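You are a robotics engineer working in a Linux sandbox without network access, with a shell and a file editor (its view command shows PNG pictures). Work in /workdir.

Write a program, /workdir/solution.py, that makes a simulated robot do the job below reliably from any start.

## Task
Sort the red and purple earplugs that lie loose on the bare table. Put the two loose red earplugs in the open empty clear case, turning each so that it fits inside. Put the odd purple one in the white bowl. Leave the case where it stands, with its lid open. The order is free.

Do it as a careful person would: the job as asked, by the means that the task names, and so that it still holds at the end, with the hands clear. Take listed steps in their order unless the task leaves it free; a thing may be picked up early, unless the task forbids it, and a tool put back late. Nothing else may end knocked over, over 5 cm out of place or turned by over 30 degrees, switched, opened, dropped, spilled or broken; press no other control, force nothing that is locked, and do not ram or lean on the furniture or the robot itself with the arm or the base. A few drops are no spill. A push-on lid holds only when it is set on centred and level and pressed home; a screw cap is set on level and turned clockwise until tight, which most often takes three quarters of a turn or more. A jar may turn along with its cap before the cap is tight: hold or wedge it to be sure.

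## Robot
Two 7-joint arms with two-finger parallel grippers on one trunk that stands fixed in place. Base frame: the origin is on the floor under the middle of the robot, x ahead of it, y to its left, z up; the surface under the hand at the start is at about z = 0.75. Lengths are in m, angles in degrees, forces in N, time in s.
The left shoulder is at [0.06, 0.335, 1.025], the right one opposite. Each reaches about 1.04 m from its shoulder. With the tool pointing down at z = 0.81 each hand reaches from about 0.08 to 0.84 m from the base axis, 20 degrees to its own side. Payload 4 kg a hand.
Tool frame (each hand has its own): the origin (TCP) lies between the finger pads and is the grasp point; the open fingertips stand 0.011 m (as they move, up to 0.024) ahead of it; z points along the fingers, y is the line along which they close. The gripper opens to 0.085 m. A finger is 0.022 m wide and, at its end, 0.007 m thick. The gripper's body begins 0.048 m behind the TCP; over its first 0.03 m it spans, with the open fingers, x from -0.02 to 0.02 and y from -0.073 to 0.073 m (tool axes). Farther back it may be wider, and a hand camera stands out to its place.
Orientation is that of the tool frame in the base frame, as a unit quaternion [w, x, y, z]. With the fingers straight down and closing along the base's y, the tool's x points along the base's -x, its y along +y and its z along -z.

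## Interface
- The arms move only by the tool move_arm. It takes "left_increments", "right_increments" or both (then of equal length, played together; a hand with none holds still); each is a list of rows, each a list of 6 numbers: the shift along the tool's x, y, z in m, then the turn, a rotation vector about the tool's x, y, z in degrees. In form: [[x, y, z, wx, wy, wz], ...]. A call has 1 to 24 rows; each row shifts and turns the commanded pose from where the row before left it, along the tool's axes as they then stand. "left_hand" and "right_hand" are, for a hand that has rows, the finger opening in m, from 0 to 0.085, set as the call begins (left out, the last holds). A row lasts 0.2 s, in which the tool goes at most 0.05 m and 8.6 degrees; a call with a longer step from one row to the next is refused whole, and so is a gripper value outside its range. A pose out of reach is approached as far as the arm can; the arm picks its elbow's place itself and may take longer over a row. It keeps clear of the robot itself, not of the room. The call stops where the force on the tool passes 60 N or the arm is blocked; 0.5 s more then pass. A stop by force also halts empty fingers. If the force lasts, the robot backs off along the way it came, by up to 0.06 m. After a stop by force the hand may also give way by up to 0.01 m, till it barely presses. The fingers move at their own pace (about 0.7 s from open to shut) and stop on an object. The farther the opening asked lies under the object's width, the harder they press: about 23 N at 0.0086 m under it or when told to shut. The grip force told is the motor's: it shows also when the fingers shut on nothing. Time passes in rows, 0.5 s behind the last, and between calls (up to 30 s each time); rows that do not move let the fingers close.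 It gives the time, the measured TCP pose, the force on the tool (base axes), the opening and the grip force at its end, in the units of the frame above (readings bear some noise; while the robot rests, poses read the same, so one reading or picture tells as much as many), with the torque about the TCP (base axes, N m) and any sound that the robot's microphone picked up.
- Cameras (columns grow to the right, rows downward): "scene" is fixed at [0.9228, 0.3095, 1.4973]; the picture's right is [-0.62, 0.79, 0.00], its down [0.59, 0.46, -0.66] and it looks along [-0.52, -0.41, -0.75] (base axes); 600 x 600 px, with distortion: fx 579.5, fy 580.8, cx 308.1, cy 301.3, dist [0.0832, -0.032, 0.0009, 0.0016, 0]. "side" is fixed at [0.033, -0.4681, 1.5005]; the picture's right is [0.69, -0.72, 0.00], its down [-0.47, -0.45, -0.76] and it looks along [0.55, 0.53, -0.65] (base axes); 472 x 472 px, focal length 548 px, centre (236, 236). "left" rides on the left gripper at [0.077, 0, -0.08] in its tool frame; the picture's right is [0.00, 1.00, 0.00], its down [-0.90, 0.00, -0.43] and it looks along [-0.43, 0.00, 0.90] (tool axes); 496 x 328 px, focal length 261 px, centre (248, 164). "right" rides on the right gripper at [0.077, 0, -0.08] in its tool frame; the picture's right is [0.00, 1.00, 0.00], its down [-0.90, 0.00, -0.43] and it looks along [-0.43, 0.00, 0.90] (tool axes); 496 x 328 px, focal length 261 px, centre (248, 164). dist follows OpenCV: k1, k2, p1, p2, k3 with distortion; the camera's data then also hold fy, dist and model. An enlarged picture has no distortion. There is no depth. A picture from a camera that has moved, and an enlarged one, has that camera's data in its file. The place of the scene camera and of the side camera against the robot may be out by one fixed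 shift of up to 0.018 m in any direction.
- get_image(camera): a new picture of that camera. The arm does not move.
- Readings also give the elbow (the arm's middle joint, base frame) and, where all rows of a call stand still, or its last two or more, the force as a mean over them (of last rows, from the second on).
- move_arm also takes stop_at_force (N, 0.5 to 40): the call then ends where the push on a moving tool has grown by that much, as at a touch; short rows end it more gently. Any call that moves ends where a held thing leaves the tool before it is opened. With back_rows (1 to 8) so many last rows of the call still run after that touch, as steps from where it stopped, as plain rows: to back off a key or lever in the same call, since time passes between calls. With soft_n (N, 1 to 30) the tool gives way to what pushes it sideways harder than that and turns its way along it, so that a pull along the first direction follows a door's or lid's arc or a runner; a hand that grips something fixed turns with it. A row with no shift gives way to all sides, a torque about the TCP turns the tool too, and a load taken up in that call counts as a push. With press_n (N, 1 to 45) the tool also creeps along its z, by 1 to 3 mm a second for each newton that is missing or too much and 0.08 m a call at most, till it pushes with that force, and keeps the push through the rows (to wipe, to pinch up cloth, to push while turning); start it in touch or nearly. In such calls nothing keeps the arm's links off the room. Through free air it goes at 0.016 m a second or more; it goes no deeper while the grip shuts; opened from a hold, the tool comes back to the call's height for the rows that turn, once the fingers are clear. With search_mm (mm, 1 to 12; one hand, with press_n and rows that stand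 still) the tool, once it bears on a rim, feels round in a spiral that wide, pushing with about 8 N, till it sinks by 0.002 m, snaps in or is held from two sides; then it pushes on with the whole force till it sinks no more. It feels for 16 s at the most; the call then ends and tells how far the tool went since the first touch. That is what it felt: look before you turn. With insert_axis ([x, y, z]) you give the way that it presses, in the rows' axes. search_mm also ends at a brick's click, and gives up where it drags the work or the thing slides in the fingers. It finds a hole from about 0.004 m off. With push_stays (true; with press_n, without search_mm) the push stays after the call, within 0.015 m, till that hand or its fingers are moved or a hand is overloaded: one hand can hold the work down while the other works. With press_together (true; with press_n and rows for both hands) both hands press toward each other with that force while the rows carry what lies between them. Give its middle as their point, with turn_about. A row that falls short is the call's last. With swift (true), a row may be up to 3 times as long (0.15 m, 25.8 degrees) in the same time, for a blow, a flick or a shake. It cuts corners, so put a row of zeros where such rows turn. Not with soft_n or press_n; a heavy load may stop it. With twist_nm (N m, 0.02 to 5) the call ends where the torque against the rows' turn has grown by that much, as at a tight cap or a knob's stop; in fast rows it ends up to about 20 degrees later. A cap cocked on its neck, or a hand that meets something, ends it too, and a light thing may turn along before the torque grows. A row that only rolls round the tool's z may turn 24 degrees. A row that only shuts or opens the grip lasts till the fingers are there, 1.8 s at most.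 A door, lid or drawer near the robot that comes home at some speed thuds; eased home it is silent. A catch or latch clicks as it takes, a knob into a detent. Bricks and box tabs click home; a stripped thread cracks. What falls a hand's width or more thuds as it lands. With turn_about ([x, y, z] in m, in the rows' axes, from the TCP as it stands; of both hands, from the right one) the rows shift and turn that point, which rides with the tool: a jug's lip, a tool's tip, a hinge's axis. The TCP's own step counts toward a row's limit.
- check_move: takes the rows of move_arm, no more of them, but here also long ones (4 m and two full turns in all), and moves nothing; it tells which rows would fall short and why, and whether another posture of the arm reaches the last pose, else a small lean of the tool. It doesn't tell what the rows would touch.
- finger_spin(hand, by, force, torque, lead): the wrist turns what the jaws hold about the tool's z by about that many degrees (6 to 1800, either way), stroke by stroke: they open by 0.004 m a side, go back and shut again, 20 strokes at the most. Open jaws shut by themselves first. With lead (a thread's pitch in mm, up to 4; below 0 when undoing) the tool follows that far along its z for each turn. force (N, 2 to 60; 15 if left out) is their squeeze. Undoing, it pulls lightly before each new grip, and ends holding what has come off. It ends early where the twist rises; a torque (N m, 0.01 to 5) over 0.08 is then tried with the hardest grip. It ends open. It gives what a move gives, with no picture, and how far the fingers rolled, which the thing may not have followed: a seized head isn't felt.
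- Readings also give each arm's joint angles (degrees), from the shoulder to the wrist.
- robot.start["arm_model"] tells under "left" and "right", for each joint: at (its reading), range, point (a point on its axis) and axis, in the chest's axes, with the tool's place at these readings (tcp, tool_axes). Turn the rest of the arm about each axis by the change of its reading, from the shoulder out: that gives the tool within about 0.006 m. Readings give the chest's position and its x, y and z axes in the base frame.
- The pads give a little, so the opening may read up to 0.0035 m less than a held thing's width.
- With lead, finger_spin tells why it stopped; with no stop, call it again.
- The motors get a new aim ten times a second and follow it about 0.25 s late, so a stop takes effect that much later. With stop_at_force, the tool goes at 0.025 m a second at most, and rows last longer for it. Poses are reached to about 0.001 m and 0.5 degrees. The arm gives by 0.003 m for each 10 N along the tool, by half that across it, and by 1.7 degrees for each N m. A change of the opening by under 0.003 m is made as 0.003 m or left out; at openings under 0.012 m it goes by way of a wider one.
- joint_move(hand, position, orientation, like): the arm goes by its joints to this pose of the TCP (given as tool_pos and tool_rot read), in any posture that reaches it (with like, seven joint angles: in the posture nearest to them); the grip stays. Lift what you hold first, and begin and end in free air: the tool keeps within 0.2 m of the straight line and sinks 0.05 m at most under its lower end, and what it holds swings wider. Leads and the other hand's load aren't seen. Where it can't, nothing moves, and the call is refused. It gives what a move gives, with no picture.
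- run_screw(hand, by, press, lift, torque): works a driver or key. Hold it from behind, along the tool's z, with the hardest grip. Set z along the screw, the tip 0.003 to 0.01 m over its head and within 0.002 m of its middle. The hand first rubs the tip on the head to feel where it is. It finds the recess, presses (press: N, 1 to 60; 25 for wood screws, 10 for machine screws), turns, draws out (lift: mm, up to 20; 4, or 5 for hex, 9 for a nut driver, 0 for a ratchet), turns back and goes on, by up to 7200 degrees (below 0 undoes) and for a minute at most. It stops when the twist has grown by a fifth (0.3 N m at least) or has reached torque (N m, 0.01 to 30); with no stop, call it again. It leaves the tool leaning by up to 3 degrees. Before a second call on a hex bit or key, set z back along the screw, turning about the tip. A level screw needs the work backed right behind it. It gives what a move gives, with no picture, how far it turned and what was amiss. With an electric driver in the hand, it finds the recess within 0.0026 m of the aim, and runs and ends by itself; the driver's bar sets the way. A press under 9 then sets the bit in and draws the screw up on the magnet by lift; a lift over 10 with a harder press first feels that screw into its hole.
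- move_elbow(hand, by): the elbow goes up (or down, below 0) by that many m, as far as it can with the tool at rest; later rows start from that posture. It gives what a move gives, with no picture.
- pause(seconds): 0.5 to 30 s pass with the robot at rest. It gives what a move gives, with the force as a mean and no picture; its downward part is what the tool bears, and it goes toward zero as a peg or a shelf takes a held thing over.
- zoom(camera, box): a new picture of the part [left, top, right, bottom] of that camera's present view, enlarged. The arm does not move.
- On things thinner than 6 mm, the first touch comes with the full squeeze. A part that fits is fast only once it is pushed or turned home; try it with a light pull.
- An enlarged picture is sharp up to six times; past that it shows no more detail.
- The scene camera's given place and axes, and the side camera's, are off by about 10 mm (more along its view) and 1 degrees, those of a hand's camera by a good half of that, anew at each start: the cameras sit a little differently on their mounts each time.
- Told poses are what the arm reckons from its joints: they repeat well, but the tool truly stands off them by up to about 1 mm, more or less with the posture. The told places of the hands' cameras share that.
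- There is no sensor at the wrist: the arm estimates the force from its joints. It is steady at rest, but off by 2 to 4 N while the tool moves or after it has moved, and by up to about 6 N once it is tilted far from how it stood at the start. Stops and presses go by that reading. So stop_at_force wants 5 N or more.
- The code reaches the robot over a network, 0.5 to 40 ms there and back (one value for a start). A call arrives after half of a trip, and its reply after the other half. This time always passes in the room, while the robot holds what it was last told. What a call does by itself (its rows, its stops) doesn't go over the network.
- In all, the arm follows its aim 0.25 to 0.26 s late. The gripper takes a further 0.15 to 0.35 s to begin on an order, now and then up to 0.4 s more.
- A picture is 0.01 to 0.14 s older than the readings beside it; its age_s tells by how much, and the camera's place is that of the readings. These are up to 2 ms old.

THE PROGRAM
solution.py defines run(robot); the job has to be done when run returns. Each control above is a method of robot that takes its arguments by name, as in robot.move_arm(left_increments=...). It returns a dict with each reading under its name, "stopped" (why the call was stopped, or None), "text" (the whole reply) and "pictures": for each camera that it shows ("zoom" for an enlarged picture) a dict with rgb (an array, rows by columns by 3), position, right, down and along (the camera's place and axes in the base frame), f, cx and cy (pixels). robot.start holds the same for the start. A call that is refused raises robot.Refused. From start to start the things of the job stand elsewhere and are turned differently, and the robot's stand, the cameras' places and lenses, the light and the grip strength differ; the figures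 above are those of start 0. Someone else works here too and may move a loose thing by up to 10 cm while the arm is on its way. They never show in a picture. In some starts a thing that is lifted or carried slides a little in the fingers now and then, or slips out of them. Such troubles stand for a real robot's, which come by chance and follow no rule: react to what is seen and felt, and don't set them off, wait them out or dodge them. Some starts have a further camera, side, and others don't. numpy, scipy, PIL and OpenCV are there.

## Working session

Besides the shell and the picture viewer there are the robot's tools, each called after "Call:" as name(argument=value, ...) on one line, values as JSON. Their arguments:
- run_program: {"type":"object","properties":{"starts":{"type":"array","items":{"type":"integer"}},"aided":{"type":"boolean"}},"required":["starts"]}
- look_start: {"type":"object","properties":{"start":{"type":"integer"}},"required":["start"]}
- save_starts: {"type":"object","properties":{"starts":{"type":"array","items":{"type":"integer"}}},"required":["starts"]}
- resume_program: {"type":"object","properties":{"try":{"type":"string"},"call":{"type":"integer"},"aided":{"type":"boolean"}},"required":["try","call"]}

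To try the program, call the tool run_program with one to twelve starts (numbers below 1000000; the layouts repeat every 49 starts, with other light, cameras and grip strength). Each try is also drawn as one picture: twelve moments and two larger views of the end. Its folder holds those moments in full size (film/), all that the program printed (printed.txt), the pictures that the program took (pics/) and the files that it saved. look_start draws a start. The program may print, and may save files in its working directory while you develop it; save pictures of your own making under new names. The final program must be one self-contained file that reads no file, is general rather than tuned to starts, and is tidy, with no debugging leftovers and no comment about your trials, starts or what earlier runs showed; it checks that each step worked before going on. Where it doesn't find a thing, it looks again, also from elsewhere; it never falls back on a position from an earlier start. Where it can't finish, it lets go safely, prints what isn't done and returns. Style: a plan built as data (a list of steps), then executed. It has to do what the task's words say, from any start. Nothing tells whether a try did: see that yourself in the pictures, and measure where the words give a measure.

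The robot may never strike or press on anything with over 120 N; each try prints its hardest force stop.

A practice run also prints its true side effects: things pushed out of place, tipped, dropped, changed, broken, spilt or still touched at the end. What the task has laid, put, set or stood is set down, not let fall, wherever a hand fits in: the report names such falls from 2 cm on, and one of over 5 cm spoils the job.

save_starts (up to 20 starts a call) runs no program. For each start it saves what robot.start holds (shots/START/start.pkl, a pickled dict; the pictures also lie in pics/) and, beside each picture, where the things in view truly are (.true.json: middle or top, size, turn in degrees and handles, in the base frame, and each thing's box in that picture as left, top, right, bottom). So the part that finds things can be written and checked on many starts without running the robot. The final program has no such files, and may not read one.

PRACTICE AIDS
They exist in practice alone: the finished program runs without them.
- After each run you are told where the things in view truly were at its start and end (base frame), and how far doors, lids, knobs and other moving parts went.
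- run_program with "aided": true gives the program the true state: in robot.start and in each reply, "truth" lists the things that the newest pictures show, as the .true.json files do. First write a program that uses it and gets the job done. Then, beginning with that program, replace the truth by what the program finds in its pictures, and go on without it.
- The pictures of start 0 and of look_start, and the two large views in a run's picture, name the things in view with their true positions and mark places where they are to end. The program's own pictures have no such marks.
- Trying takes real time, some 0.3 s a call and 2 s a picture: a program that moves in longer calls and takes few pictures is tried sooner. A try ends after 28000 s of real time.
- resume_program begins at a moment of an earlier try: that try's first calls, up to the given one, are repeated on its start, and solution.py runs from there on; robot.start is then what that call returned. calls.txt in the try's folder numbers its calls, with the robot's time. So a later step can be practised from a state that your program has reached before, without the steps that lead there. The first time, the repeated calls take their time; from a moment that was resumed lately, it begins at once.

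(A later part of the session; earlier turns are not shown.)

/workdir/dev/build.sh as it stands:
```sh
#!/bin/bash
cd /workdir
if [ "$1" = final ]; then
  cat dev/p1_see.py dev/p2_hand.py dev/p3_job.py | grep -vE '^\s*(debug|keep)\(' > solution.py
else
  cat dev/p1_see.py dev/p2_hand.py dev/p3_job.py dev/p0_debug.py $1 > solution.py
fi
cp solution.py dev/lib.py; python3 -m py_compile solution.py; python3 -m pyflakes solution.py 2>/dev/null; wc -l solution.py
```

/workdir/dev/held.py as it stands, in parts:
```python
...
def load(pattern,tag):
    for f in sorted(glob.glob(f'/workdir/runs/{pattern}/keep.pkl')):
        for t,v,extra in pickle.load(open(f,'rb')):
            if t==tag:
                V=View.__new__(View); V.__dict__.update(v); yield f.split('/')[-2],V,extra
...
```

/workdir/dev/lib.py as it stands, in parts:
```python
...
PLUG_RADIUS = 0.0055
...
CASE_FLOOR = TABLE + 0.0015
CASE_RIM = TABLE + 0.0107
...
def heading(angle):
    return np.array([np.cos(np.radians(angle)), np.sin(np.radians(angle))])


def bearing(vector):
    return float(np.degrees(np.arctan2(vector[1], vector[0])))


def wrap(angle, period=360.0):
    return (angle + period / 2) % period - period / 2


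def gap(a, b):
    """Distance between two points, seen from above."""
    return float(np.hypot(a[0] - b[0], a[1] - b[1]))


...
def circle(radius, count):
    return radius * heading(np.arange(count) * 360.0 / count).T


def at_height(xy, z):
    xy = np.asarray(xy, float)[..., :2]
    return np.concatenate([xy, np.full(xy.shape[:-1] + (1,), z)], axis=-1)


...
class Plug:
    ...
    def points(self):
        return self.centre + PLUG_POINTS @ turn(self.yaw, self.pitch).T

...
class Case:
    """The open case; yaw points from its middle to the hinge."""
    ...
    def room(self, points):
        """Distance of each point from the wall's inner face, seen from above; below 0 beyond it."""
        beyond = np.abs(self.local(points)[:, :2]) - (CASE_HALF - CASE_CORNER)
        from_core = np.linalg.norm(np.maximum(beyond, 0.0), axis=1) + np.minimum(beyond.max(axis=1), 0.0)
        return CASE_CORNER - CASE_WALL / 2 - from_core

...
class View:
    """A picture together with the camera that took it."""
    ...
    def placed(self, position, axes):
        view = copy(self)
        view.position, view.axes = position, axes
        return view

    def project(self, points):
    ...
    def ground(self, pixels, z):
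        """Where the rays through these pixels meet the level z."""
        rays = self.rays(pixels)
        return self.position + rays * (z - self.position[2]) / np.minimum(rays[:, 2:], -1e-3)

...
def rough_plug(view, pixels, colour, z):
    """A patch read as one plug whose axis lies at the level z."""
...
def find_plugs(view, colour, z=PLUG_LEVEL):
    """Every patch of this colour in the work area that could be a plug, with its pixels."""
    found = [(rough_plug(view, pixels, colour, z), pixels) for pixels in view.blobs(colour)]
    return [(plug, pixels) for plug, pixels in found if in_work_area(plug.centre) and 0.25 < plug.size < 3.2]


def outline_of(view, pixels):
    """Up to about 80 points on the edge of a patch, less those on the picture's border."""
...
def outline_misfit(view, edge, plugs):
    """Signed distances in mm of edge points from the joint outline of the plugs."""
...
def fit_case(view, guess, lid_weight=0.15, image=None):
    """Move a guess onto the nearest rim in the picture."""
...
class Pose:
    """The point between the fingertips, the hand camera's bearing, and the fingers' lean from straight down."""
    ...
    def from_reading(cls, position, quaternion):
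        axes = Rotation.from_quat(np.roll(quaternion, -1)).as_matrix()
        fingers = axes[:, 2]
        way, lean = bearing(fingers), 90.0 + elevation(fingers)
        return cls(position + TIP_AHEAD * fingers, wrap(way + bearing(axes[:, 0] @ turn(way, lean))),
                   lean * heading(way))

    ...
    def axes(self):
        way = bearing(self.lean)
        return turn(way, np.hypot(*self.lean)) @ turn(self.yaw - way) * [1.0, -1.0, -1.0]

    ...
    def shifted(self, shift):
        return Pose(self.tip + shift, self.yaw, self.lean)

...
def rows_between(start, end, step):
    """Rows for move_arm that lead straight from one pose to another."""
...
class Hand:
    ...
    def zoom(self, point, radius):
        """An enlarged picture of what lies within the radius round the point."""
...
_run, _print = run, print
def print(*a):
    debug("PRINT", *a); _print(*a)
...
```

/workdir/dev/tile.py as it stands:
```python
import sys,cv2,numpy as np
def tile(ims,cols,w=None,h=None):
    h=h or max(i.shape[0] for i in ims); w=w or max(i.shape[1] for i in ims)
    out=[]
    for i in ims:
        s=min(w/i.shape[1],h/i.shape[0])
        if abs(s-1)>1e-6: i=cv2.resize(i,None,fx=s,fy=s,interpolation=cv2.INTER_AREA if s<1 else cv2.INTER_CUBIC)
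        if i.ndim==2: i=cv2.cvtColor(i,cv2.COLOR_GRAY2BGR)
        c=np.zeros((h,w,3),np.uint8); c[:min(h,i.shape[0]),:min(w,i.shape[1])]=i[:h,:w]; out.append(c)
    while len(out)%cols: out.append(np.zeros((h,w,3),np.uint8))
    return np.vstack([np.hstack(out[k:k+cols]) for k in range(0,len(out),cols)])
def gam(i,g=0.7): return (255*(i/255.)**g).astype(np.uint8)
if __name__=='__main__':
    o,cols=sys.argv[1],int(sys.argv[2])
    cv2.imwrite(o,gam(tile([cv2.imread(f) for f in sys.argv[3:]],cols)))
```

```bash
cd /workdir && cat dev/t10.py; cat dev/data.py; cat shots/3/pics/000_scene.true.json | head -60
```

```text
# offline planner check on all known layouts
import sys,pickle,json,glob,time; sys.path.insert(0,'dev')
from lib import *; import lib
lib.debug=lambda *a:None
class R: pass
class Wood:
    wood=None
    def sample(s,i,p): return np.ones(p.shape[:-1])
for s in range(30):
    r=R(); r.start=pickle.load(open(f'shots/{s}/start.pkl','rb')); J=Job(r); J.overviews=[Wood()]; J.take=lambda h:h
    d=json.load(open(glob.glob(f'shots/{s}/pics/*scene*.true.json')[0])); d=d if isinstance(d,list) else d['things']
    c=[t for t in d if t['name']=='spare case'][0]; J.case=Case(at_height(c['centre'],CASE_RIM),c['yaw']+90); J.leads['case']=[J.case.centre]
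    o=f'{s:2d} '; t0=time.time()
    for t in d:
        if t['name']=='earplug' and t['centre'][2]<0.7565:
            p=Plug('red',at_height(t['centre'],PLUG_LEVEL),t['yaw']); h=J.best_hand(p,'case'); g=plan_grip(h,p,Ground(TABLE,J.case),J.overviews); rel=J.release_for(h,g,'case')
            o+=f"| {h.name[0]} x{p.centre[0]:.2f} c{g.cost:.1f} L{np.linalg.norm(g.pose.lean):.0f} o{g.opening*1000:.0f} z{(g.pose.tip[2]-TABLE)*1000:.1f} "+(f"-> L{np.linalg.norm(rel.lean):.0f} z{(rel.world(g.held.centre)[2]-.757)*1000:.0f} " if rel else '-> STAGE ')
    print(o,round(time.time()-t0,1))
import pickle,glob,re
def sets():
    for f in sorted(glob.glob('/workdir/runs/00[67]_start*/out.pkl'),key=lambda f:int(re.search(r'start(\d+)',f)[1])):
        yield int(re.search(r'start(\d+)',f)[1]),pickle.load(open(f,'rb'))
{"time_s": 0.0, "things": [{"name": "earplug", "centre": [0.515, -0.113, 0.755], "size": [0.024, 0.011, 0.011], "yaw": -82.0, "tilt": 1, "foot_top_z": [0.75, 0.761], "box": [370, 281, 378, 293]}, {"name": "spare case", "centre": [0.563, -0.133, 0.755], "size": [0.035, 0.035, 0.01], "yaw": -69.0, "tilt": 0, "foot_top_z": [0.75, 0.761], "box": [336, 270, 357, 288]}, {"name": "earplug", "centre": [0.837, 0.22, 0.755], "size": [0.024, 0.011, 0.011], "yaw": 16.0, "tilt": 1, "foot_top_z": [0.75, 0.761], "box": [157, 439, 175, 450]}, {"name": "earplug", "centre": [0.68, 0.354, 0.755], "size": [0.024, 0.011, 0.011], "yaw": 138.0, "tilt": 1, "foot_top_z": [0.75, 0.761], "box": [260, 531, 278, 549]}, {"name": "bowl", "centre": [0.492, -0.244, 0.773], "size": [0.12, 0.117, 0.046], "yaw": -7.0, "tilt": 0, "foot_top_z": [0.75, 0.796], "box": [351, 207, 413, 254]}, {"name": "case lid", "centre": [0.596, -0.12, 0.767], "handles": [[0.609, -0.116, 0.78]], "moves": "turns", "axis": [-0.35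, 0.94, 0.0], "pivot": [0.58, -0.127, 0.76], "now": 145.3, "shut_open": [0.0, 170.0], "box": [319, 271, 340, 287]}, {"name": "jar lid", "centre": [0.63, -0.4, 0.859], "size": [0.079, 0.079, 0.044], "yaw": 180.0, "tilt": 0, "foot_top_z": [0.837, 0.881], "box": [293, 143, 332, 174]}, {"name": "sorting tray", "centre": [0.58, 0.33, 0.761], "size": [0.17, 0.12, 0.022], "yaw": -88.0, "tilt": 0, "foot_top_z": [0.75, 0.772], "box": [300, 456, 404, 593]}, {"name": "case lid", "centre": [0.696, -0.1, 0.784], "handles": [[0.693, -0.082, 0.78]], "moves": "turns", "axis": [0.99, 0.14, 0.0], "pivot": [0.698, -0.118, 0.779], "now": -0.0, "shut_open": [0.0, 170.0], "box": [265, 273, 285, 289]}, {"name": "earplug", "centre": [0.689, -0.102, 0.775], "size": [0.024, 0.011, 0.011], "yaw": -79.0, "tilt": 1, "foot_top_z": [0.77, 0.781], "box": [275, 276, 282, 288]}, {"name": "case lid", "centre": [0.694, -0.063, 0.784], "handles": [[0.675, -0.063, 0.78]], "moves": "turns", "axis": [-0.01, 1.0, 0.0], "pivot": [0.712, -0.063, 0.779], "now": -0.0, "shut_open": [0.0, 170.0], "box": [264, 287, 286, 303]}, {"name": "earplug case", "centre": [0.696, -0.1, 0.773], "size": [0.035, 0.035, 0.01], "yaw": -172.0, "tilt": 0, "foot_top_z": [0.768, 0.779], "box": [265, 275, 285, 292]}, {"name": "case lid", "centre": [0.697, -0.137, 0.766], "handles": [[0.695, -0.119, 0.762]], "moves": "turns", "axis": [0.99, 0.13, -0.01], "pivot": [0.7, -0.155, 0.761], "now": -0.0, "shut_open": [0.0, 170.0], "box": [265, 266, 285, 279]}, {"name": "earplug", "centre": [0.702, -0.098, 0.775], "size": [0.024, 0.011, 0.011], "yaw": 101.0, "tilt": 1, "foot_top_z": [0.77, 0.781], "box": [267, 277, 274, 289]}, {"name": "earplug", "centre": [0.694, -0.069, 0.775], "size": [0.024, 0.011, 0.011], "yaw": 3.0, "tilt": 1, "foot_top_z":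 [0.77, 0.781], "box": [268, 291, 281, 297]}, {"name": "knobbed jar", "centre": [0.63, -0.4, 0.8], "size": [0.099, 0.099, 0.1], "yaw": 180.0, "tilt": 0, "foot_top_z": [0.75, 0.85], "box": [289, 151, 335, 208]}]}
```

```bash
cd /workdir && ls runs/011_start24/film runs/011_start24/pics | tail -40 | tr '\n' ' '; tail -12 runs/011_start24/calls.txt; python3 dev/tile.py dev/a.png 3 runs/011_start2/pics/{108,110,130,132}_zoom.png $(ls runs/011_start24/pics/*.png | tail -2)
```

```text
057_left.json 057_left.png 063_right.json 063_right.png 068_left.json 068_left.png 071_zoom.json 071_zoom.png 073_zoom.json 073_zoom.png 077_left.json 077_left.png 079_zoom.json 079_zoom.png 082_zoom.json 082_zoom.png 085_zoom.json 085_zoom.png 093_zoom.json 093_zoom.png 095_zoom.json 095_zoom.png 102_zoom.json 102_zoom.png 104_zoom.json 104_zoom.png 107_left.json 107_left.png 111_right.json 111_right.png 114_right.json 114_right.png 120_left.json 120_left.png 122_zoom.json 122_zoom.png 124_zoom.json 124_zoom.png 128_zoom.json 128_zoom.png 98 190.7 s move_arm
99 190.7 s zoom
100 194.9 s move_arm
101 194.9 s zoom
102 197.0 s move_arm
103 200.3 s move_arm
104 200.3 s zoom
105 203.5 s move_arm
106 205.0 s move_arm
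107 206.6 s move_arm
108 207.4 s move_arm
109 209.3 s move_arm
```

View /workdir/dev/a.png

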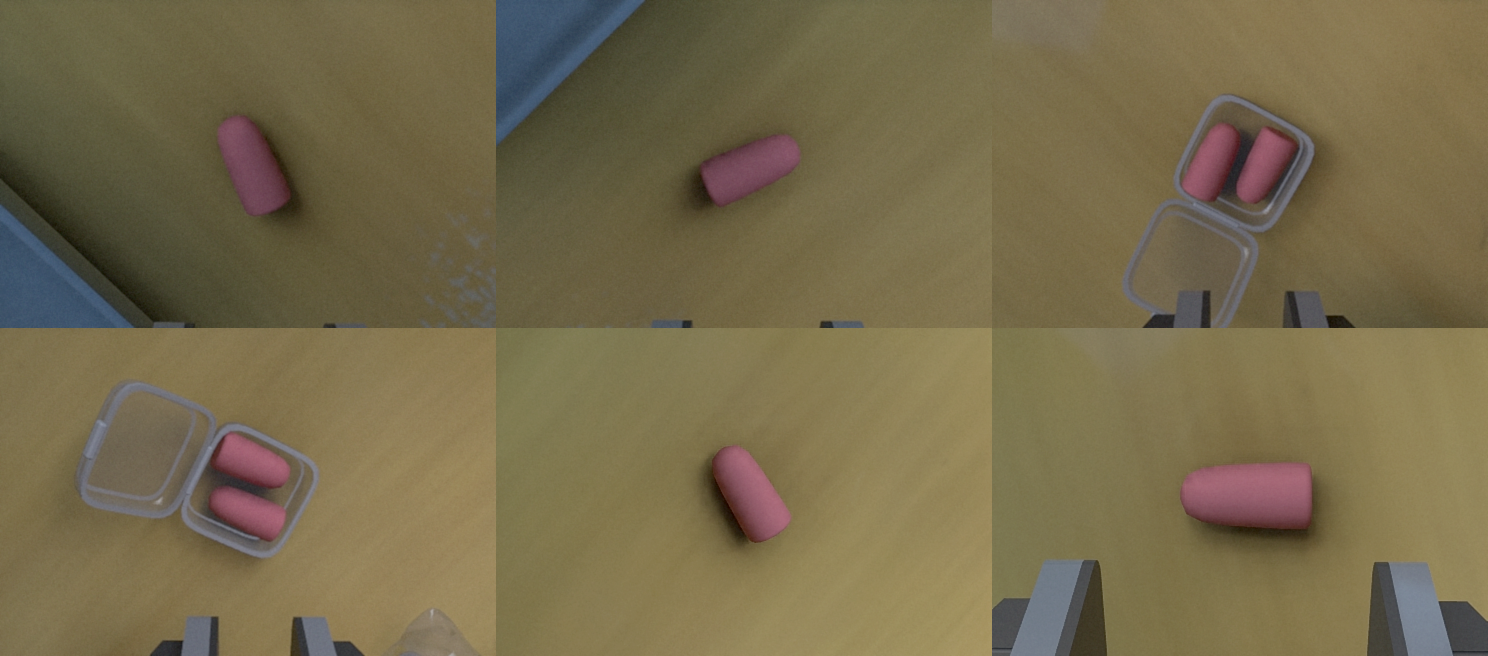

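View /workdir/runs/011_start24/film.png

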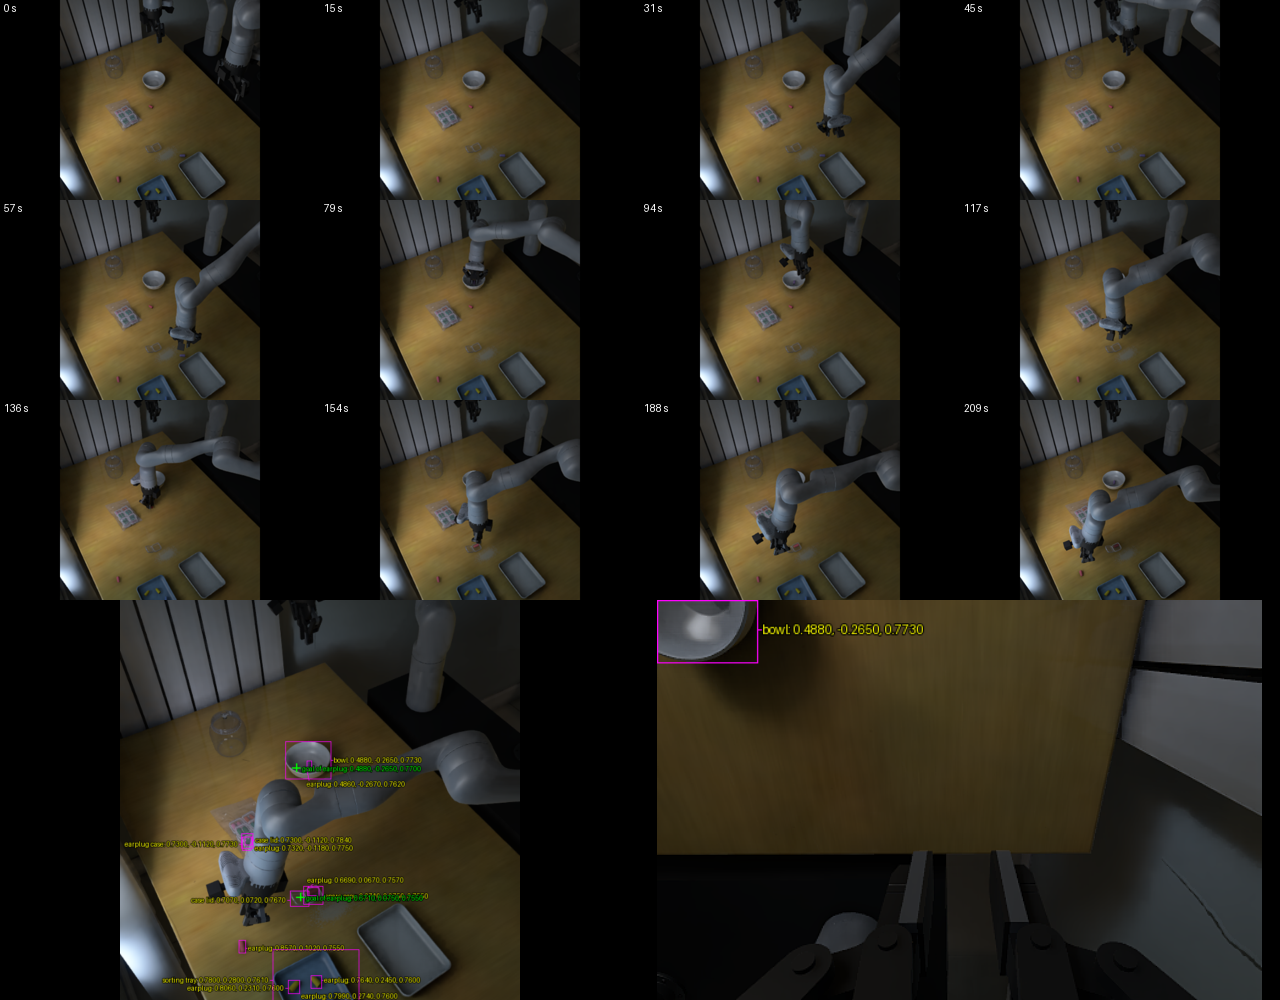

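```bash
cd /workdir && cat > dev/x1.py <<'E'

def run(robot):
    r=robot.move_arm(left_increments=[[0]*6]*2)
    pose=lambda r:Pose.from_reading(r['left_tool_pos'],r['left_tool_rot'])
    def show(tag,r): _print(tag,r['left_gripper_width'],r['left_grip_force'],r['stopped'])
    for o in (0.0275,0.0243,0.0211):
        r=robot.move_arm(left_increments=[[0]*6]*2,left_hand=o); show(o,r)
    r=robot.move_arm(left_increments=[[0]*6]*5); show('rest',r)
    robot.zoom(camera='left',box=[198,130,298,196])
    p=pose(r)
    r=robot.move_arm(left_increments=rows_between(p,p.shifted([-0.01,0,0.03]),0.015)+[[0]*6]*2); show('lift',r)
    robot.zoom(camera='left',box=[173,130,323,229])
    p=pose(r)
    r=robot.move_arm(left_increments=rows_between(p,p.shifted([-0.1,-0.1,0.0]),0.025)+[[0]*6]*2); show('carry',r)
    robot.zoom(camera='left',box=[173,130,323,229])
E
dev/build.sh dev/x1.py
```

```text
1197 solution.py
```

Call:
resume_program(try="011_start24", call=106)

```text
start 24: the program ran to its end; ended at 214 s after 10 calls; force stops 0; side effects: earplugb is still touched; picture: runs/012_start24/film.png
truly, at the start (base frame, m): earplug middle [0.58, -0.14, 0.755], turned -67.0 degrees; spare case middle [0.671, 0.075, 0.755], turned -94.0 degrees; earplug middle [0.878, 0.12, 0.755], turned 75.0 degrees; earplug middle [0.596, 0.167, 0.755], turned -33.0 degrees; bowl middle [0.488, -0.265, 0.773], turned 13.0 degrees; jar lid middle [0.63, -0.45, 0.859], turned 180.0 degrees; knobbed jar middle [0.63, -0.45, 0.8], turned 180.0 degrees; case lid middle [0.695, -0.15, 0.784], turned to -0.0 degrees (shut 0.0, open 170.0); earplug middle [0.689, -0.152, 0.775], turned -79.0 degrees; case lid middle [0.697, -0.187, 0.766], turned to -0.0 degrees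 (shut 0.0, open 170.0); earplug case middle [0.695, -0.15, 0.773], turned -172.0 degrees; earplug middle [0.691, -0.189, 0.758], turned -80.0 degrees; sorting tray middle [0.58, 0.28, 0.761], turned -88.0 degrees; earplug middle [0.702, -0.149, 0.775], turned 101.0 degrees; case lid middle [0.694, -0.113, 0.784], turned to -0.0 degrees (shut 0.0, open 170.0); earplug middle [0.694, -0.12, 0.775], turned 3.0 degrees
truly, at the end (base frame, m): earplug middle [0.669, 0.067, 0.757], turned -3.0 degrees; spare case middle [0.671, 0.075, 0.755], turned -94.0 degrees; earplug middle [0.769, 0.019, 0.784], turned 75.0 degrees; earplug middle [0.486, -0.267, 0.762], turned 52.0 degrees; bowl middle [0.488, -0.265, 0.773], turned 13.0 degrees; case lid middle [0.707, 0.072, 0.767], turned to 145.3 degrees (shut 0.0, open 170.0); earplug middle [0.728, -0.105, 0.775], turned -171.0 degrees; case lid middle [0.73, -0.112, 0.784], turned to -0.0 degrees (shut 0.0, open 170.0); case lid middle [0.73, -0.108, 0.766], turned to -0.0 degrees (shut 0.0, open 170.0); earplug case middle [0.73, -0.112, 0.773], turned 96.0 degrees; earplug middle [0.732, -0.118, 0.775], turned 9.0 degrees; earplug middle [0.693, -0.106, 0.775], turned -177.0 degrees; case lid middle [0.694, -0.113, 0.784], turned to -0.0 degrees (shut 0.0, open 170.0); earplug middle [0.7, -0.108, 0.758], turned 99.0 degrees; earplug case middle [0.694, -0.113, 0.773], turned -90.0 degrees; earplug middle [0.686, -0.111, 0.758], turned -81.0 degrees
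truly, parts that move: case lid turns from 0 (shut) to 170 (open) degrees: -0 at the start, -0 to -0 on the way, -0 at the end; case lid turns from 0 (shut) to 170 (open) degrees: -0 at the start, -0 to -0 on the way, -0 at the end; case lid turns from 0 (shut) to 170 (open) degrees: -0 at the start, -0 to -0 on the way, -0 at the end; kitchen scale tare button slides from 0 (shut) to 2 (open) mm: -0 at the start, -0 to -0 on the way, -0 at the end; case lid turns from 0 (shut) to 170 (open) degrees: 145.3 at the start, 145.3 to 145.3 on the way, 145.3 at the end; case lid turns from 0 (shut) to 170 (open) degrees: 145.3 at the start, 145.3 to 145.3 on the way, 145.3 at the end; case lid turns from 0 (shut) to 170 (open) degrees: -0 at the start, -0 to -0 on the way, -0 at the end; case lid turns from 0 (shut) to 170 (open) degrees: -0 at the start, -0 to -0 on the way, -0 at the end
0.0275 0.0276 0.1 None
0.0243 0.0245 0.0 None
0.0211 0.0213 3.7 None
rest 0.0213 2.7 None
lift 0.0213 3.4 None
carry 0.0213 3.6 None
```

```bash
cd /workdir && grep -h " shut " runs/01[01]_*/log.txt | awk '{print $5":"$6}' | sort | tr '\n' ' '; echo; python3 - <<'E'
import json,glob,numpy as np
P=[];C=[];B=[];oth={}
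for s in range(30):
    d=json.load(open(f'shots/{s}/pics/000_scene.true.json'))['things']
    c=[t for t in d if t['name']=='spare case'][0]; b=[t for t in d if t['name']=='bowl'][0]
    pl=[t['centre'][:2] for t in d if t['name']=='earplug' and t['centre'][2]<0.7565]
    print(s,'case',c['centre'][:2],round(c['yaw']+90),'bowl',b['centre'][:2],'plugs',pl, sorted({t['name'] for t in d}-{'earplug','case lid','spare case','bowl','earplug case','jar lid','knobbed jar','sorting tray'}))
E
```

```text
0.0064:0 0.0076:26 0.0079:12.9 0.0079:13.5 0.0083:10.1 0.0083:9.5 0.0083:9.9 0.0083:9.9 0.0084:11.3 0.0084:12.1 0.0084:12.5 0.0085:10.3 0.0085:10.4 0.0085:11.5 0.0085:11.8 0.0087:8.7 0.0088:8.8 0.0089:7.1 0.0089:7.8 0.008:14.7 0.0091:10.9 0.0091:6 0.0091:6.2 0.0091:6.5 0.0091:9.6 0.0092:10.7 0.0092:4.8 0.0092:5.3 0.0092:6.1 0.0092:7 0.0092:7.2 0.0092:7.3 0.0092:7.5 0.0093:6.1 0.0094:7.2 0.0095:5.6 0.0095:5.7 0.0095:7 0.0096:4.1 0.0097:2.8 0.0097:5 0.0164:24.3 
0 case [0.52, 0.042] 175 bowl [0.534, -0.295] plugs [[0.573, -0.156], [0.513, 0.122], [0.682, 0.185]] []
1 case [0.799, 0.084] 101 bowl [0.5, -0.172] plugs [[0.484, -0.015], [0.69, 0.376], [0.686, 0.163]] []
2 case [0.747, -0.001] 108 bowl [0.554, -0.13] plugs [[0.527, -0.013], [0.763, 0.15], [0.607, 0.145]] []
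3 case [0.563, -0.133] 21 bowl [0.492, -0.244] plugs [[0.515, -0.113], [0.837, 0.22], [0.68, 0.354]] []
4 case [0.796, -0.017] 56 bowl [0.546, -0.246] plugs [[0.715, 0.013], [0.758, 0.1], [0.622, 0.116]] []
5 case [0.769, 0.077] 137 bowl [0.664, 0.039] plugs [[0.527, -0.141], [0.538, 0.147], [0.532, 0.336]] ['kitchen scale tare button', 'spare zip bag']
6 case [0.772, 0.133] 199 bowl [0.493, 0.017] plugs [[0.586, -0.007], [0.481, 0.325], [0.685, 0.162]] []
7 case [0.676, -0.046] -20 bowl [0.562, -0.083] plugs [[0.804, -0.044], [0.845, 0.165], [0.538, 0.353]] []
8 case [0.604, 0.003] -22 bowl [0.486, -0.146] plugs [[0.552, -0.248], [0.787, 0.087], [0.482, 0.188]] []
9 case [0.609, 0.116] 100 bowl [0.522, -0.082] plugs [[0.623, -0.153], [0.523, 0.192], [0.831, 0.2]] []
10 case [0.719, 0.028] 15 bowl [0.522, 0.061] plugs [[0.853, -0.153], [0.795, 0.162], [0.629, 0.141]] []
11 case [0.684, -0.001] 91 bowl [0.497, -0.071] plugs [[0.602, -0.019], [0.841, 0.151], [0.474, 0.189]] []
12 case [0.677, -0.053] 101 bowl [0.531, 0.031] plugs [[0.775, -0.038], [0.682, 0.184], [0.71, 0.102]] ['kitchen scale tare button', 'spare zip bag']
13 case [0.547, 0.048] 239 bowl [0.713, 0.063] plugs [[0.827, 0.128], [0.734, 0.381], [0.538, 0.211]] []
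14 case [0.594, 0.015] -69 bowl [0.549, -0.09] plugs [[0.679, -0.057], [0.678, 0.251], [0.528, 0.124]] []
15 case [0.72, 0.023] -45 bowl [0.528, 0.108] plugs [[0.489, -0.006], [0.726, 0.176], [0.479, 0.237]] []
16 case [0.471, -0.165] 143 bowl [0.561, -0.271] plugs [[0.597, -0.106], [0.486, 0.115], [0.489, 0.193]] []
17 case [0.477, 0.059] 252 bowl [0.477, -0.091] plugs [[0.861, -0.061], [0.509, 0.117], [0.476, 0.189]] []
18 case [0.755, -0.093] 21 bowl [0.542, -0.234] plugs [[0.474, -0.105], [0.674, 0.294], [0.741, 0.087]] []
19 case [0.601, 0.04] 174 bowl [0.535, -0.109] plugs [[0.775, -0.005], [0.539, 0.121], [0.733, 0.151]] []
20 case [0.535, -0.013] 126 bowl [0.477, -0.266] plugs [[0.678, 0.005], [0.786, 0.115], [0.476, 0.323]] []
21 case [0.689, -0.043] 131 bowl [0.509, -0.264] plugs [[0.875, 0.006], [0.667, 0.351], [0.676, 0.262]] []
22 case [0.541, -0.06] 106 bowl [0.522, -0.349] plugs [[0.814, -0.005], [0.762, 0.099], [0.582, 0.061]] []
23 case [0.768, 0.033] 112 bowl [0.542, -0.17] plugs [[0.706, -0.081], [0.519, 0.092], [0.58, 0.072]] []
24 case [0.671, 0.075] -4 bowl [0.488, -0.265] plugs [[0.58, -0.14], [0.878, 0.12], [0.596, 0.167]] []
25 case [0.702, -0.023] 242 bowl [0.534, -0.167] plugs [[0.541, 0.036], [0.71, 0.101], [0.776, 0.092]] []
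26 case [0.751, -0.011] 110 bowl [0.599, -0.202] plugs [[0.79, -0.063], [0.631, 0.095], [0.525, 0.229]] ['spare zip bag']
27 case [0.817, 0.027] -27 bowl [0.478, -0.017] plugs [[0.483, -0.194], [0.6, 0.108], [0.672, 0.082]] ['spare zip bag']
28 case [0.62, 0.024] 161 bowl [0.537, -0.085] plugs [[0.713, 0.034], [0.783, 0.163], [0.671, 0.26]] []
29 case [0.74, 0.117] 159 bowl [0.563, -0.147] plugs [[0.714, 0.046], [0.487, 0.178], [0.536, 0.181]] []
```

```bash
cd /workdir
cat > dev/replay.py <<'E'
# rebuild calibrated views of the case inspections of older runs
import sys,json,glob,re,os,pickle; sys.path.insert(0,'dev')
from lib import *; import lib
def views_of(run):
    log=open(f'{run}/log.txt').read()
    cal={}
    for m in re.finditer(r'calibration (\w+) \[([^\]]*)\] \[([^\]]*)\]',log):
        if max(map(float,m[3].split()))<1: cal[m[1]]=np.array(m[2].split(),float)
    M=np.array([[0,1,0],[-.9046,0,-.4262],[-.4262,0,.9046]])
    hand='left'; out=[]
    for f in sorted(glob.glob(f'{run}/pics/*.json')):
        n,cam=os.path.basename(f)[:-5].split('_')[:2]
        if cam in('left','right'): hand=cam
        if cam!='zoom' or hand not in cal: continue
        d=json.load(open(f)); d['rgb']=cv2.imread(f[:-4]+'png')[...,::-1]; v=View(d); c=cal[hand]
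        T=(M.T@v.axes).T
        out.append((int(n),v.placed(v.position+T@c[:3]/1000,Rotation.from_rotvec(c[3:6],degrees=True).as_matrix()@v.axes)))
    return out
if __name__=='__main__':
    data=[]
    for run in sorted(glob.glob('runs/01[01]_start*')):
        m=re.search(r'case Case\(\[\s*(\S+)\s+(\S+)\s*\] yaw (\S+)',open(f'{run}/log.txt').read())
        guess=Case(np.array([float(m[1])/1000,float(m[2])/1000,CASE_RIM]),float(m[3])); vs=views_of(run); k=0
        for (n,a),(n2,b) in zip(vs,vs[1:]):
            ok=all(gap(v.ground([[247.5,163.5]],CASE_RIM)[0],guess.centre)<0.012 and 0.11<np.linalg.norm(v.position-guess.centre)<0.2 for v in(a,b))
            if ok and abs(wrap(bearing(b.axes[0])-bearing(a.axes[0]))-90)<12 and any(gap(p.centre,guess.centre)<0.02 for p,_ in find_plugs(a,'red')) and k<4:
                ca,cb=fit_case(a,guess),fit_case(b,guess); k+=1
                print(run,n,round(ca.score,2),round(cb.score,2))
                data.append((run[5:]+f'_{n}',[{k_:getattr(v,k_) for k_ in("rgb","position","axes","focal","middle","distortion")} for v in(a,b)],((ca.centre+cb.centre)/2,(ca.yaw+cb.yaw)/2)))
    pickle.dump(data,open('dev/incase.pkl','wb'))
E
python3 dev/replay.py | tr '\n' ';'
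```

```text
runs/010_start0 102 0.14 0.14;runs/010_start0 134 0.13 0.13;runs/010_start7 115 0.18 0.16;runs/010_start7 152 0.16 0.14;runs/011_start1 97 0.19 0.19;runs/011_start1 134 0.18 0.15;runs/011_start10 115 0.15 0.18;runs/011_start10 154 0.16 0.16;runs/011_start13 96 0.13 0.12;runs/011_start13 107 0.14 0.11;runs/011_start13 129 0.14 0.12;runs/011_start13 163 0.14 0.11;runs/011_start18 116 0.17 0.19;runs/011_start18 127 0.19 0.2;runs/011_start18 137 0.18 0.2;runs/011_start18 147 0.18 0.2;runs/011_start2 97 0.17 0.16;runs/011_start2 130 0.16 0.14;runs/011_start21 119 0.13 0.11;runs/011_start21 158 0.13 0.13;runs/011_start24 102 0.18 0.18;runs/011_start27 101 0.15 0.15;runs/011_start27 144 0.13 0.12;runs/011_start3 101 0.17 0.15;runs/011_start3 140 0.15 0.13;runs/011_start4 100 0.2 0.17;runs/011_start4 151 0.05 0.13;runs/011_start5 102 0.15 0.16;runs/011_start5 113 0.17 0.17;runs/011_start5 123 0.17 0.17;runs/011_start5 134 0.17 0.17;runs/011_start6 97 0.19 0.18;runs/011_start6 134 0.16 0.15;
```

```bash
cd /workdir && cat > dev/t12.py <<'E'
import sys,pickle,time; sys.path.insert(0,'dev')
from lib import *; import lib; from tile import *
lib.debug=lambda *a:None
def mk(d): V=View.__new__(View); V.__dict__.update(d); return V
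def fit2(sightings, guesses, lying, case=None, nfev=30):
    edges=[]
    for view,pixels in sightings:
        edge=outline_of(view,pixels)
        floor=np.where(case.room(view.ground(edge,CASE_RIM))<0.001,-0.1,-np.inf) if case else -np.inf
        edges.append((view,edge,floor))
    free = 3 if lying else 5
    def shaped(values, flips):
        steps = np.pad(values.reshape(len(guesses), free), ((0, 0), (0, 5 - free)))
        return [replace(g, centre=g.centre + s[[0, 1, 3]] / 1000, yaw=g.yaw + flip + 5 * s[2], pitch=(-g.pitch if flip else g.pitch) + 5 * s[4]) for g, s, flip in zip(guesses, steps, flips)]
    def misfit(values, flips):
        plugs = shaped(values, flips)
        return np.concatenate([np.maximum(outline_misfit(view, edge, plugs),floor) for view, edge,floor in edges] + [0.03 * values])
    start = np.full(free * len(guesses), 0.01)
    fits = [(optimize.least_squares(misfit, start, args=(flips,), loss="soft_l1", f_scale=0.3, x_scale=100.0, max_nfev=nfev), flips) for flips in product((0, 180), repeat=len(guesses))]
    fit, flips = min(fits, key=lambda pair: pair[0].cost)
    return shaped(fit.x, flips), float(np.abs(fit.fun).mean())
level=CASE_FLOOR+PLUG_RADIUS; ims=[]
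for name,vs,(c,y) in pickle.load(open('dev/incase.pkl','rb')):
    views=[mk(v) for v in vs]; case=Case(c,y); point=at_height(c,level); sightings=[];sizes=[]
    for view in views:
        found=[pair for pair in find_plugs(view,'red',level) if gap(pair[0].centre,point)<0.024]
        sightings.append((view,np.vstack([p for _,p in found]))); sizes.append(sum(p.size for p,_ in found))
    view,pixels=sightings[int(np.argmax(sizes))]; splits=[[pixels]]
    if max(sizes)>1.55:
        sides=[(pixels-pixels.mean(axis=0))@heading(a)>0 for a in (0,45,90,135)]; splits=[[pixels[s],pixels[~s]] for s in sides]
    o=f'{name:16s}'
    for cs in (None,case):
        t=time.time()
        flat,m0=min([fit2(sightings,[rough_plug(view,p,'red',level) for p in sp],True,cs) for sp in splits],key=lambda f:f[1])
        free,m1=fit2(sightings,flat,False,cs)
        o+=f' | flat {m0:.2f} free {m1:.2f} '+' '.join(f'z{1000*(p.centre[2]-level):+.1f} p{p.pitch:+3.0f} top{1000*(p.points()[:,2].max()-level-PLUG_RADIUS):+.1f} r{1000*case.room(p.points()).min():+.1f}' for p in free).ljust(54)
    print(o)
    for view,px in sightings:
        im=gam(view.rgb[...,::-1].copy(),0.6); im=cv2.resize(im,None,fx=2,fy=2)
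        for p in free: cv2.polylines(im,[cv2.convexHull((2*view.project(p.points())+0.5).round().astype(np.int32))],True,(0,255,0),1)
        for e in outline_of(view,px): cv2.circle(im,tuple((2*e+0.5).astype(int)),1,(255,255,255),-1)
        im=np.ascontiguousarray(im[178:478,346:646]); cv2.putText(im,name[4:],(3,15),0,0.5,(0,255,255),1)
        if len(free)==2: ims.append(im)
cv2.imwrite('dev/a.png',tile(ims,6))
E
python3 dev/t12.py
```

```text
010_start0_102   | flat 0.29 free 0.17 z+1.1 p -3 top+1.7 r+1.2                               | flat 0.24 free 0.12 z+1.1 p -2 top+1.6 r+0.9                              
010_start0_134   | flat 0.31 free 0.22 z+1.0 p -3 top+1.5 r+1.3 z+1.3 p -1 top+1.4 r+2.6      | flat 0.29 free 0.19 z+1.1 p -2 top+1.4 r+1.1 z+1.3 p -1 top+1.4 r+2.6     
010_start7_115   | flat 0.17 free 0.17 z-0.2 p +0 top-0.2 r+1.1                               | flat 0.17 free 0.17 z-0.2 p +0 top-0.2 r+1.1                              
010_start7_152   | flat 0.34 free 0.33 z+0.1 p -0 top+0.2 r+2.2 z+0.1 p +0 top+0.1 r+1.4      | flat 0.34 free 0.33 z+0.1 p -0 top+0.2 r+2.2 z+0.1 p +0 top+0.1 r+1.4     
011_start1_97    | flat 0.38 free 0.17 z+1.9 p -4 top+2.6 r+1.1                               | flat 0.38 free 0.17 z+1.9 p -4 top+2.6 r+1.1                              
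011_start1_134   | flat 0.46 free 0.17 z+2.5 p -5 top+3.5 r+1.1 z+2.4 p -1 top+2.5 r+0.3      | flat 0.46 free 0.15 z+2.6 p -5 top+3.6 r+1.1 z+2.4 p -2 top+2.8 r+0.2     
011_start10_115  | flat 0.22 free 0.19 z+0.4 p -2 top+0.8 r+2.6                               | flat 0.22 free 0.19 z+0.4 p -2 top+0.8 r+2.6                              
011_start10_154  | flat 0.21 free 0.18 z-0.2 p +1 top-0.2 r+0.4 z-0.7 p -3 top-0.2 r+2.8      | flat 0.20 free 0.17 z-0.1 p +0 top-0.2 r+0.3 z-0.7 p -3 top-0.2 r+2.8     
011_start13_96   | flat 0.50 free 0.15 z+2.2 p-28 top+6.9 r-0.2                               | flat 0.32 free 0.14 z+2.1 p-27 top+6.7 r-0.3                              
011_start13_107  | flat 0.56 free 0.23 z+1.5 p-28 top+6.2 r-0.1                               | flat 0.36 free 0.19 z+1.1 p-23 top+5.2 r-0.4                              
011_start13_129  | flat 0.16 free 0.16 z+0.2 p -1 top+0.4 r+0.5                               | flat 0.15 free 0.15 z+0.1 p -1 top+0.3 r+0.4                              
011_start13_163  | flat 0.26 free 0.22 z+0.3 p +2 top+0.2 r+0.5 z-0.2 p -8 top+1.3 r+0.9      | flat 0.25 free 0.22 z+0.3 p +1 top+0.2 r+0.5 z-0.2 p -8 top+1.4 r+0.9     
011_start18_116  | flat 0.88 free 0.11 z+3.0 p-27 top+7.7 r+1.3                               | flat 0.85 free 0.11 z+3.0 p-27 top+7.7 r+1.3                              
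011_start18_127  | flat 0.92 free 0.13 z+2.8 p-28 top+7.6 r+1.4                               | flat 0.92 free 0.13 z+2.8 p-28 top+7.6 r+1.4                              
011_start18_137  | flat 0.87 free 0.10 z+2.5 p-28 top+7.3 r+1.4                               | flat 0.90 free 0.10 z+2.5 p-28 top+7.3 r+1.4                              
011_start18_147  | flat 0.90 free 0.12 z+2.7 p-28 top+7.5 r+1.3                               | flat 0.85 free 0.12 z+2.7 p-28 top+7.5 r+1.3                              
011_start2_97    | flat 0.20 free 0.17 z+0.6 p +2 top+0.4 r+1.9                               | flat 0.20 free 0.17 z+0.6 p +2 top+0.4 r+1.9                              
011_start2_130   | flat 0.30 free 0.26 z+1.0 p -2 top+1.3 r+2.3 z+1.0 p +1 top+0.9 r+0.1      | flat 0.28 free 0.25 z+1.0 p -2 top+1.3 r+2.3 z+0.8 p -1 top+0.9 r-0.0     
011_start21_119  | flat 0.51 free 0.27 z-2.9 p +3 top-3.0 r+2.6                               | flat 0.51 free 0.27 z-2.9 p +3 top-3.0 r+2.6                              
011_start21_158  | flat 0.37 free 0.22 z-1.0 p-11 top+1.1 r+0.1 z-1.2 p -6 top-0.1 r+1.8      | flat 0.35 free 0.21 z-1.0 p-10 top+1.0 r+0.1 z-1.4 p -6 top-0.3 r+1.8     
011_start24_102  | flat 0.19 free 0.17 z-0.4 p -1 top-0.2 r+0.9                               | flat 0.19 free 0.17 z-0.4 p -1 top-0.2 r+0.9                              
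011_start27_101  | flat 0.48 free 0.37 z+1.1 p+13 top+1.7 r+2.2                               | flat 0.48 free 0.37 z+1.1 p+13 top+1.7 r+2.2                              
011_start27_144  | flat 0.53 free 0.46 z+1.8 p +5 top+1.7 r+0.5 z+0.8 p+13 top+1.5 r+2.2      | flat 0.53 free 0.45 z+1.7 p +5 top+1.7 r+0.5 z+0.8 p+13 top+1.5 r+2.2     
011_start3_101   | flat 0.41 free 0.16 z+2.0 p -0 top+2.1 r+1.0                               | flat 0.41 free 0.15 z+2.1 p -2 top+2.4 r+0.9                              
011_start3_140   | flat 0.43 free 0.13 z+2.3 p -3 top+2.8 r+2.0 z+2.3 p +1 top+2.2 r+1.2      | flat 0.43 free 0.13 z+2.3 p -3 top+2.8 r+2.0 z+2.3 p +1 top+2.2 r+1.2     
011_start4_100   | flat 0.42 free 0.20 z+2.8 p-10 top+4.7 r+0.8                               | flat 0.42 free 0.20 z+2.8 p -9 top+4.6 r+0.8                              
011_start4_151   | flat 0.40 free 0.22 z+2.1 p-15 top+4.9 r-1.4 z+2.4 p-16 top+5.3 r-0.4      | flat 0.34 free 0.19 z+2.4 p-11 top+4.6 r-1.7 z+2.6 p-10 top+4.6 r-0.4     
011_start5_102   | flat 0.52 free 0.39 z+1.7 p-16 top+4.6 r-1.9                               | flat 0.42 free 0.25 z+1.4 p-27 top+6.0 r-2.5                              
011_start5_113   | flat 0.50 free 0.36 z+1.8 p-17 top+4.9 r-1.9                               | flat 0.41 free 0.22 z+1.4 p-27 top+6.2 r-2.3                              
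011_start5_123   | flat 0.50 free 0.41 z+1.4 p-12 top+3.8 r-1.7                               | flat 0.41 free 0.28 z+1.2 p-19 top+4.7 r-2.5                              
011_start5_134   | flat 0.53 free 0.38 z+2.2 p-16 top+5.2 r-1.8                               | flat 0.43 free 0.23 z+1.8 p-27 top+6.4 r-2.3                              
011_start6_97    | flat 0.21 free 0.20 z+0.2 p -1 top+0.4 r+1.8                               | flat 0.21 free 0.20 z+0.2 p -1 top+0.4 r+1.8                              
011_start6_134   | flat 0.21 free 0.19 z-0.2 p +0 top-0.2 r+1.7 z-0.3 p -5 top+0.7 r-0.4      | flat 0.17 free 0.16 z-0.2 p +0 top-0.2 r+1.7 z-0.4 p -1 top-0.2 r-0.8     
```

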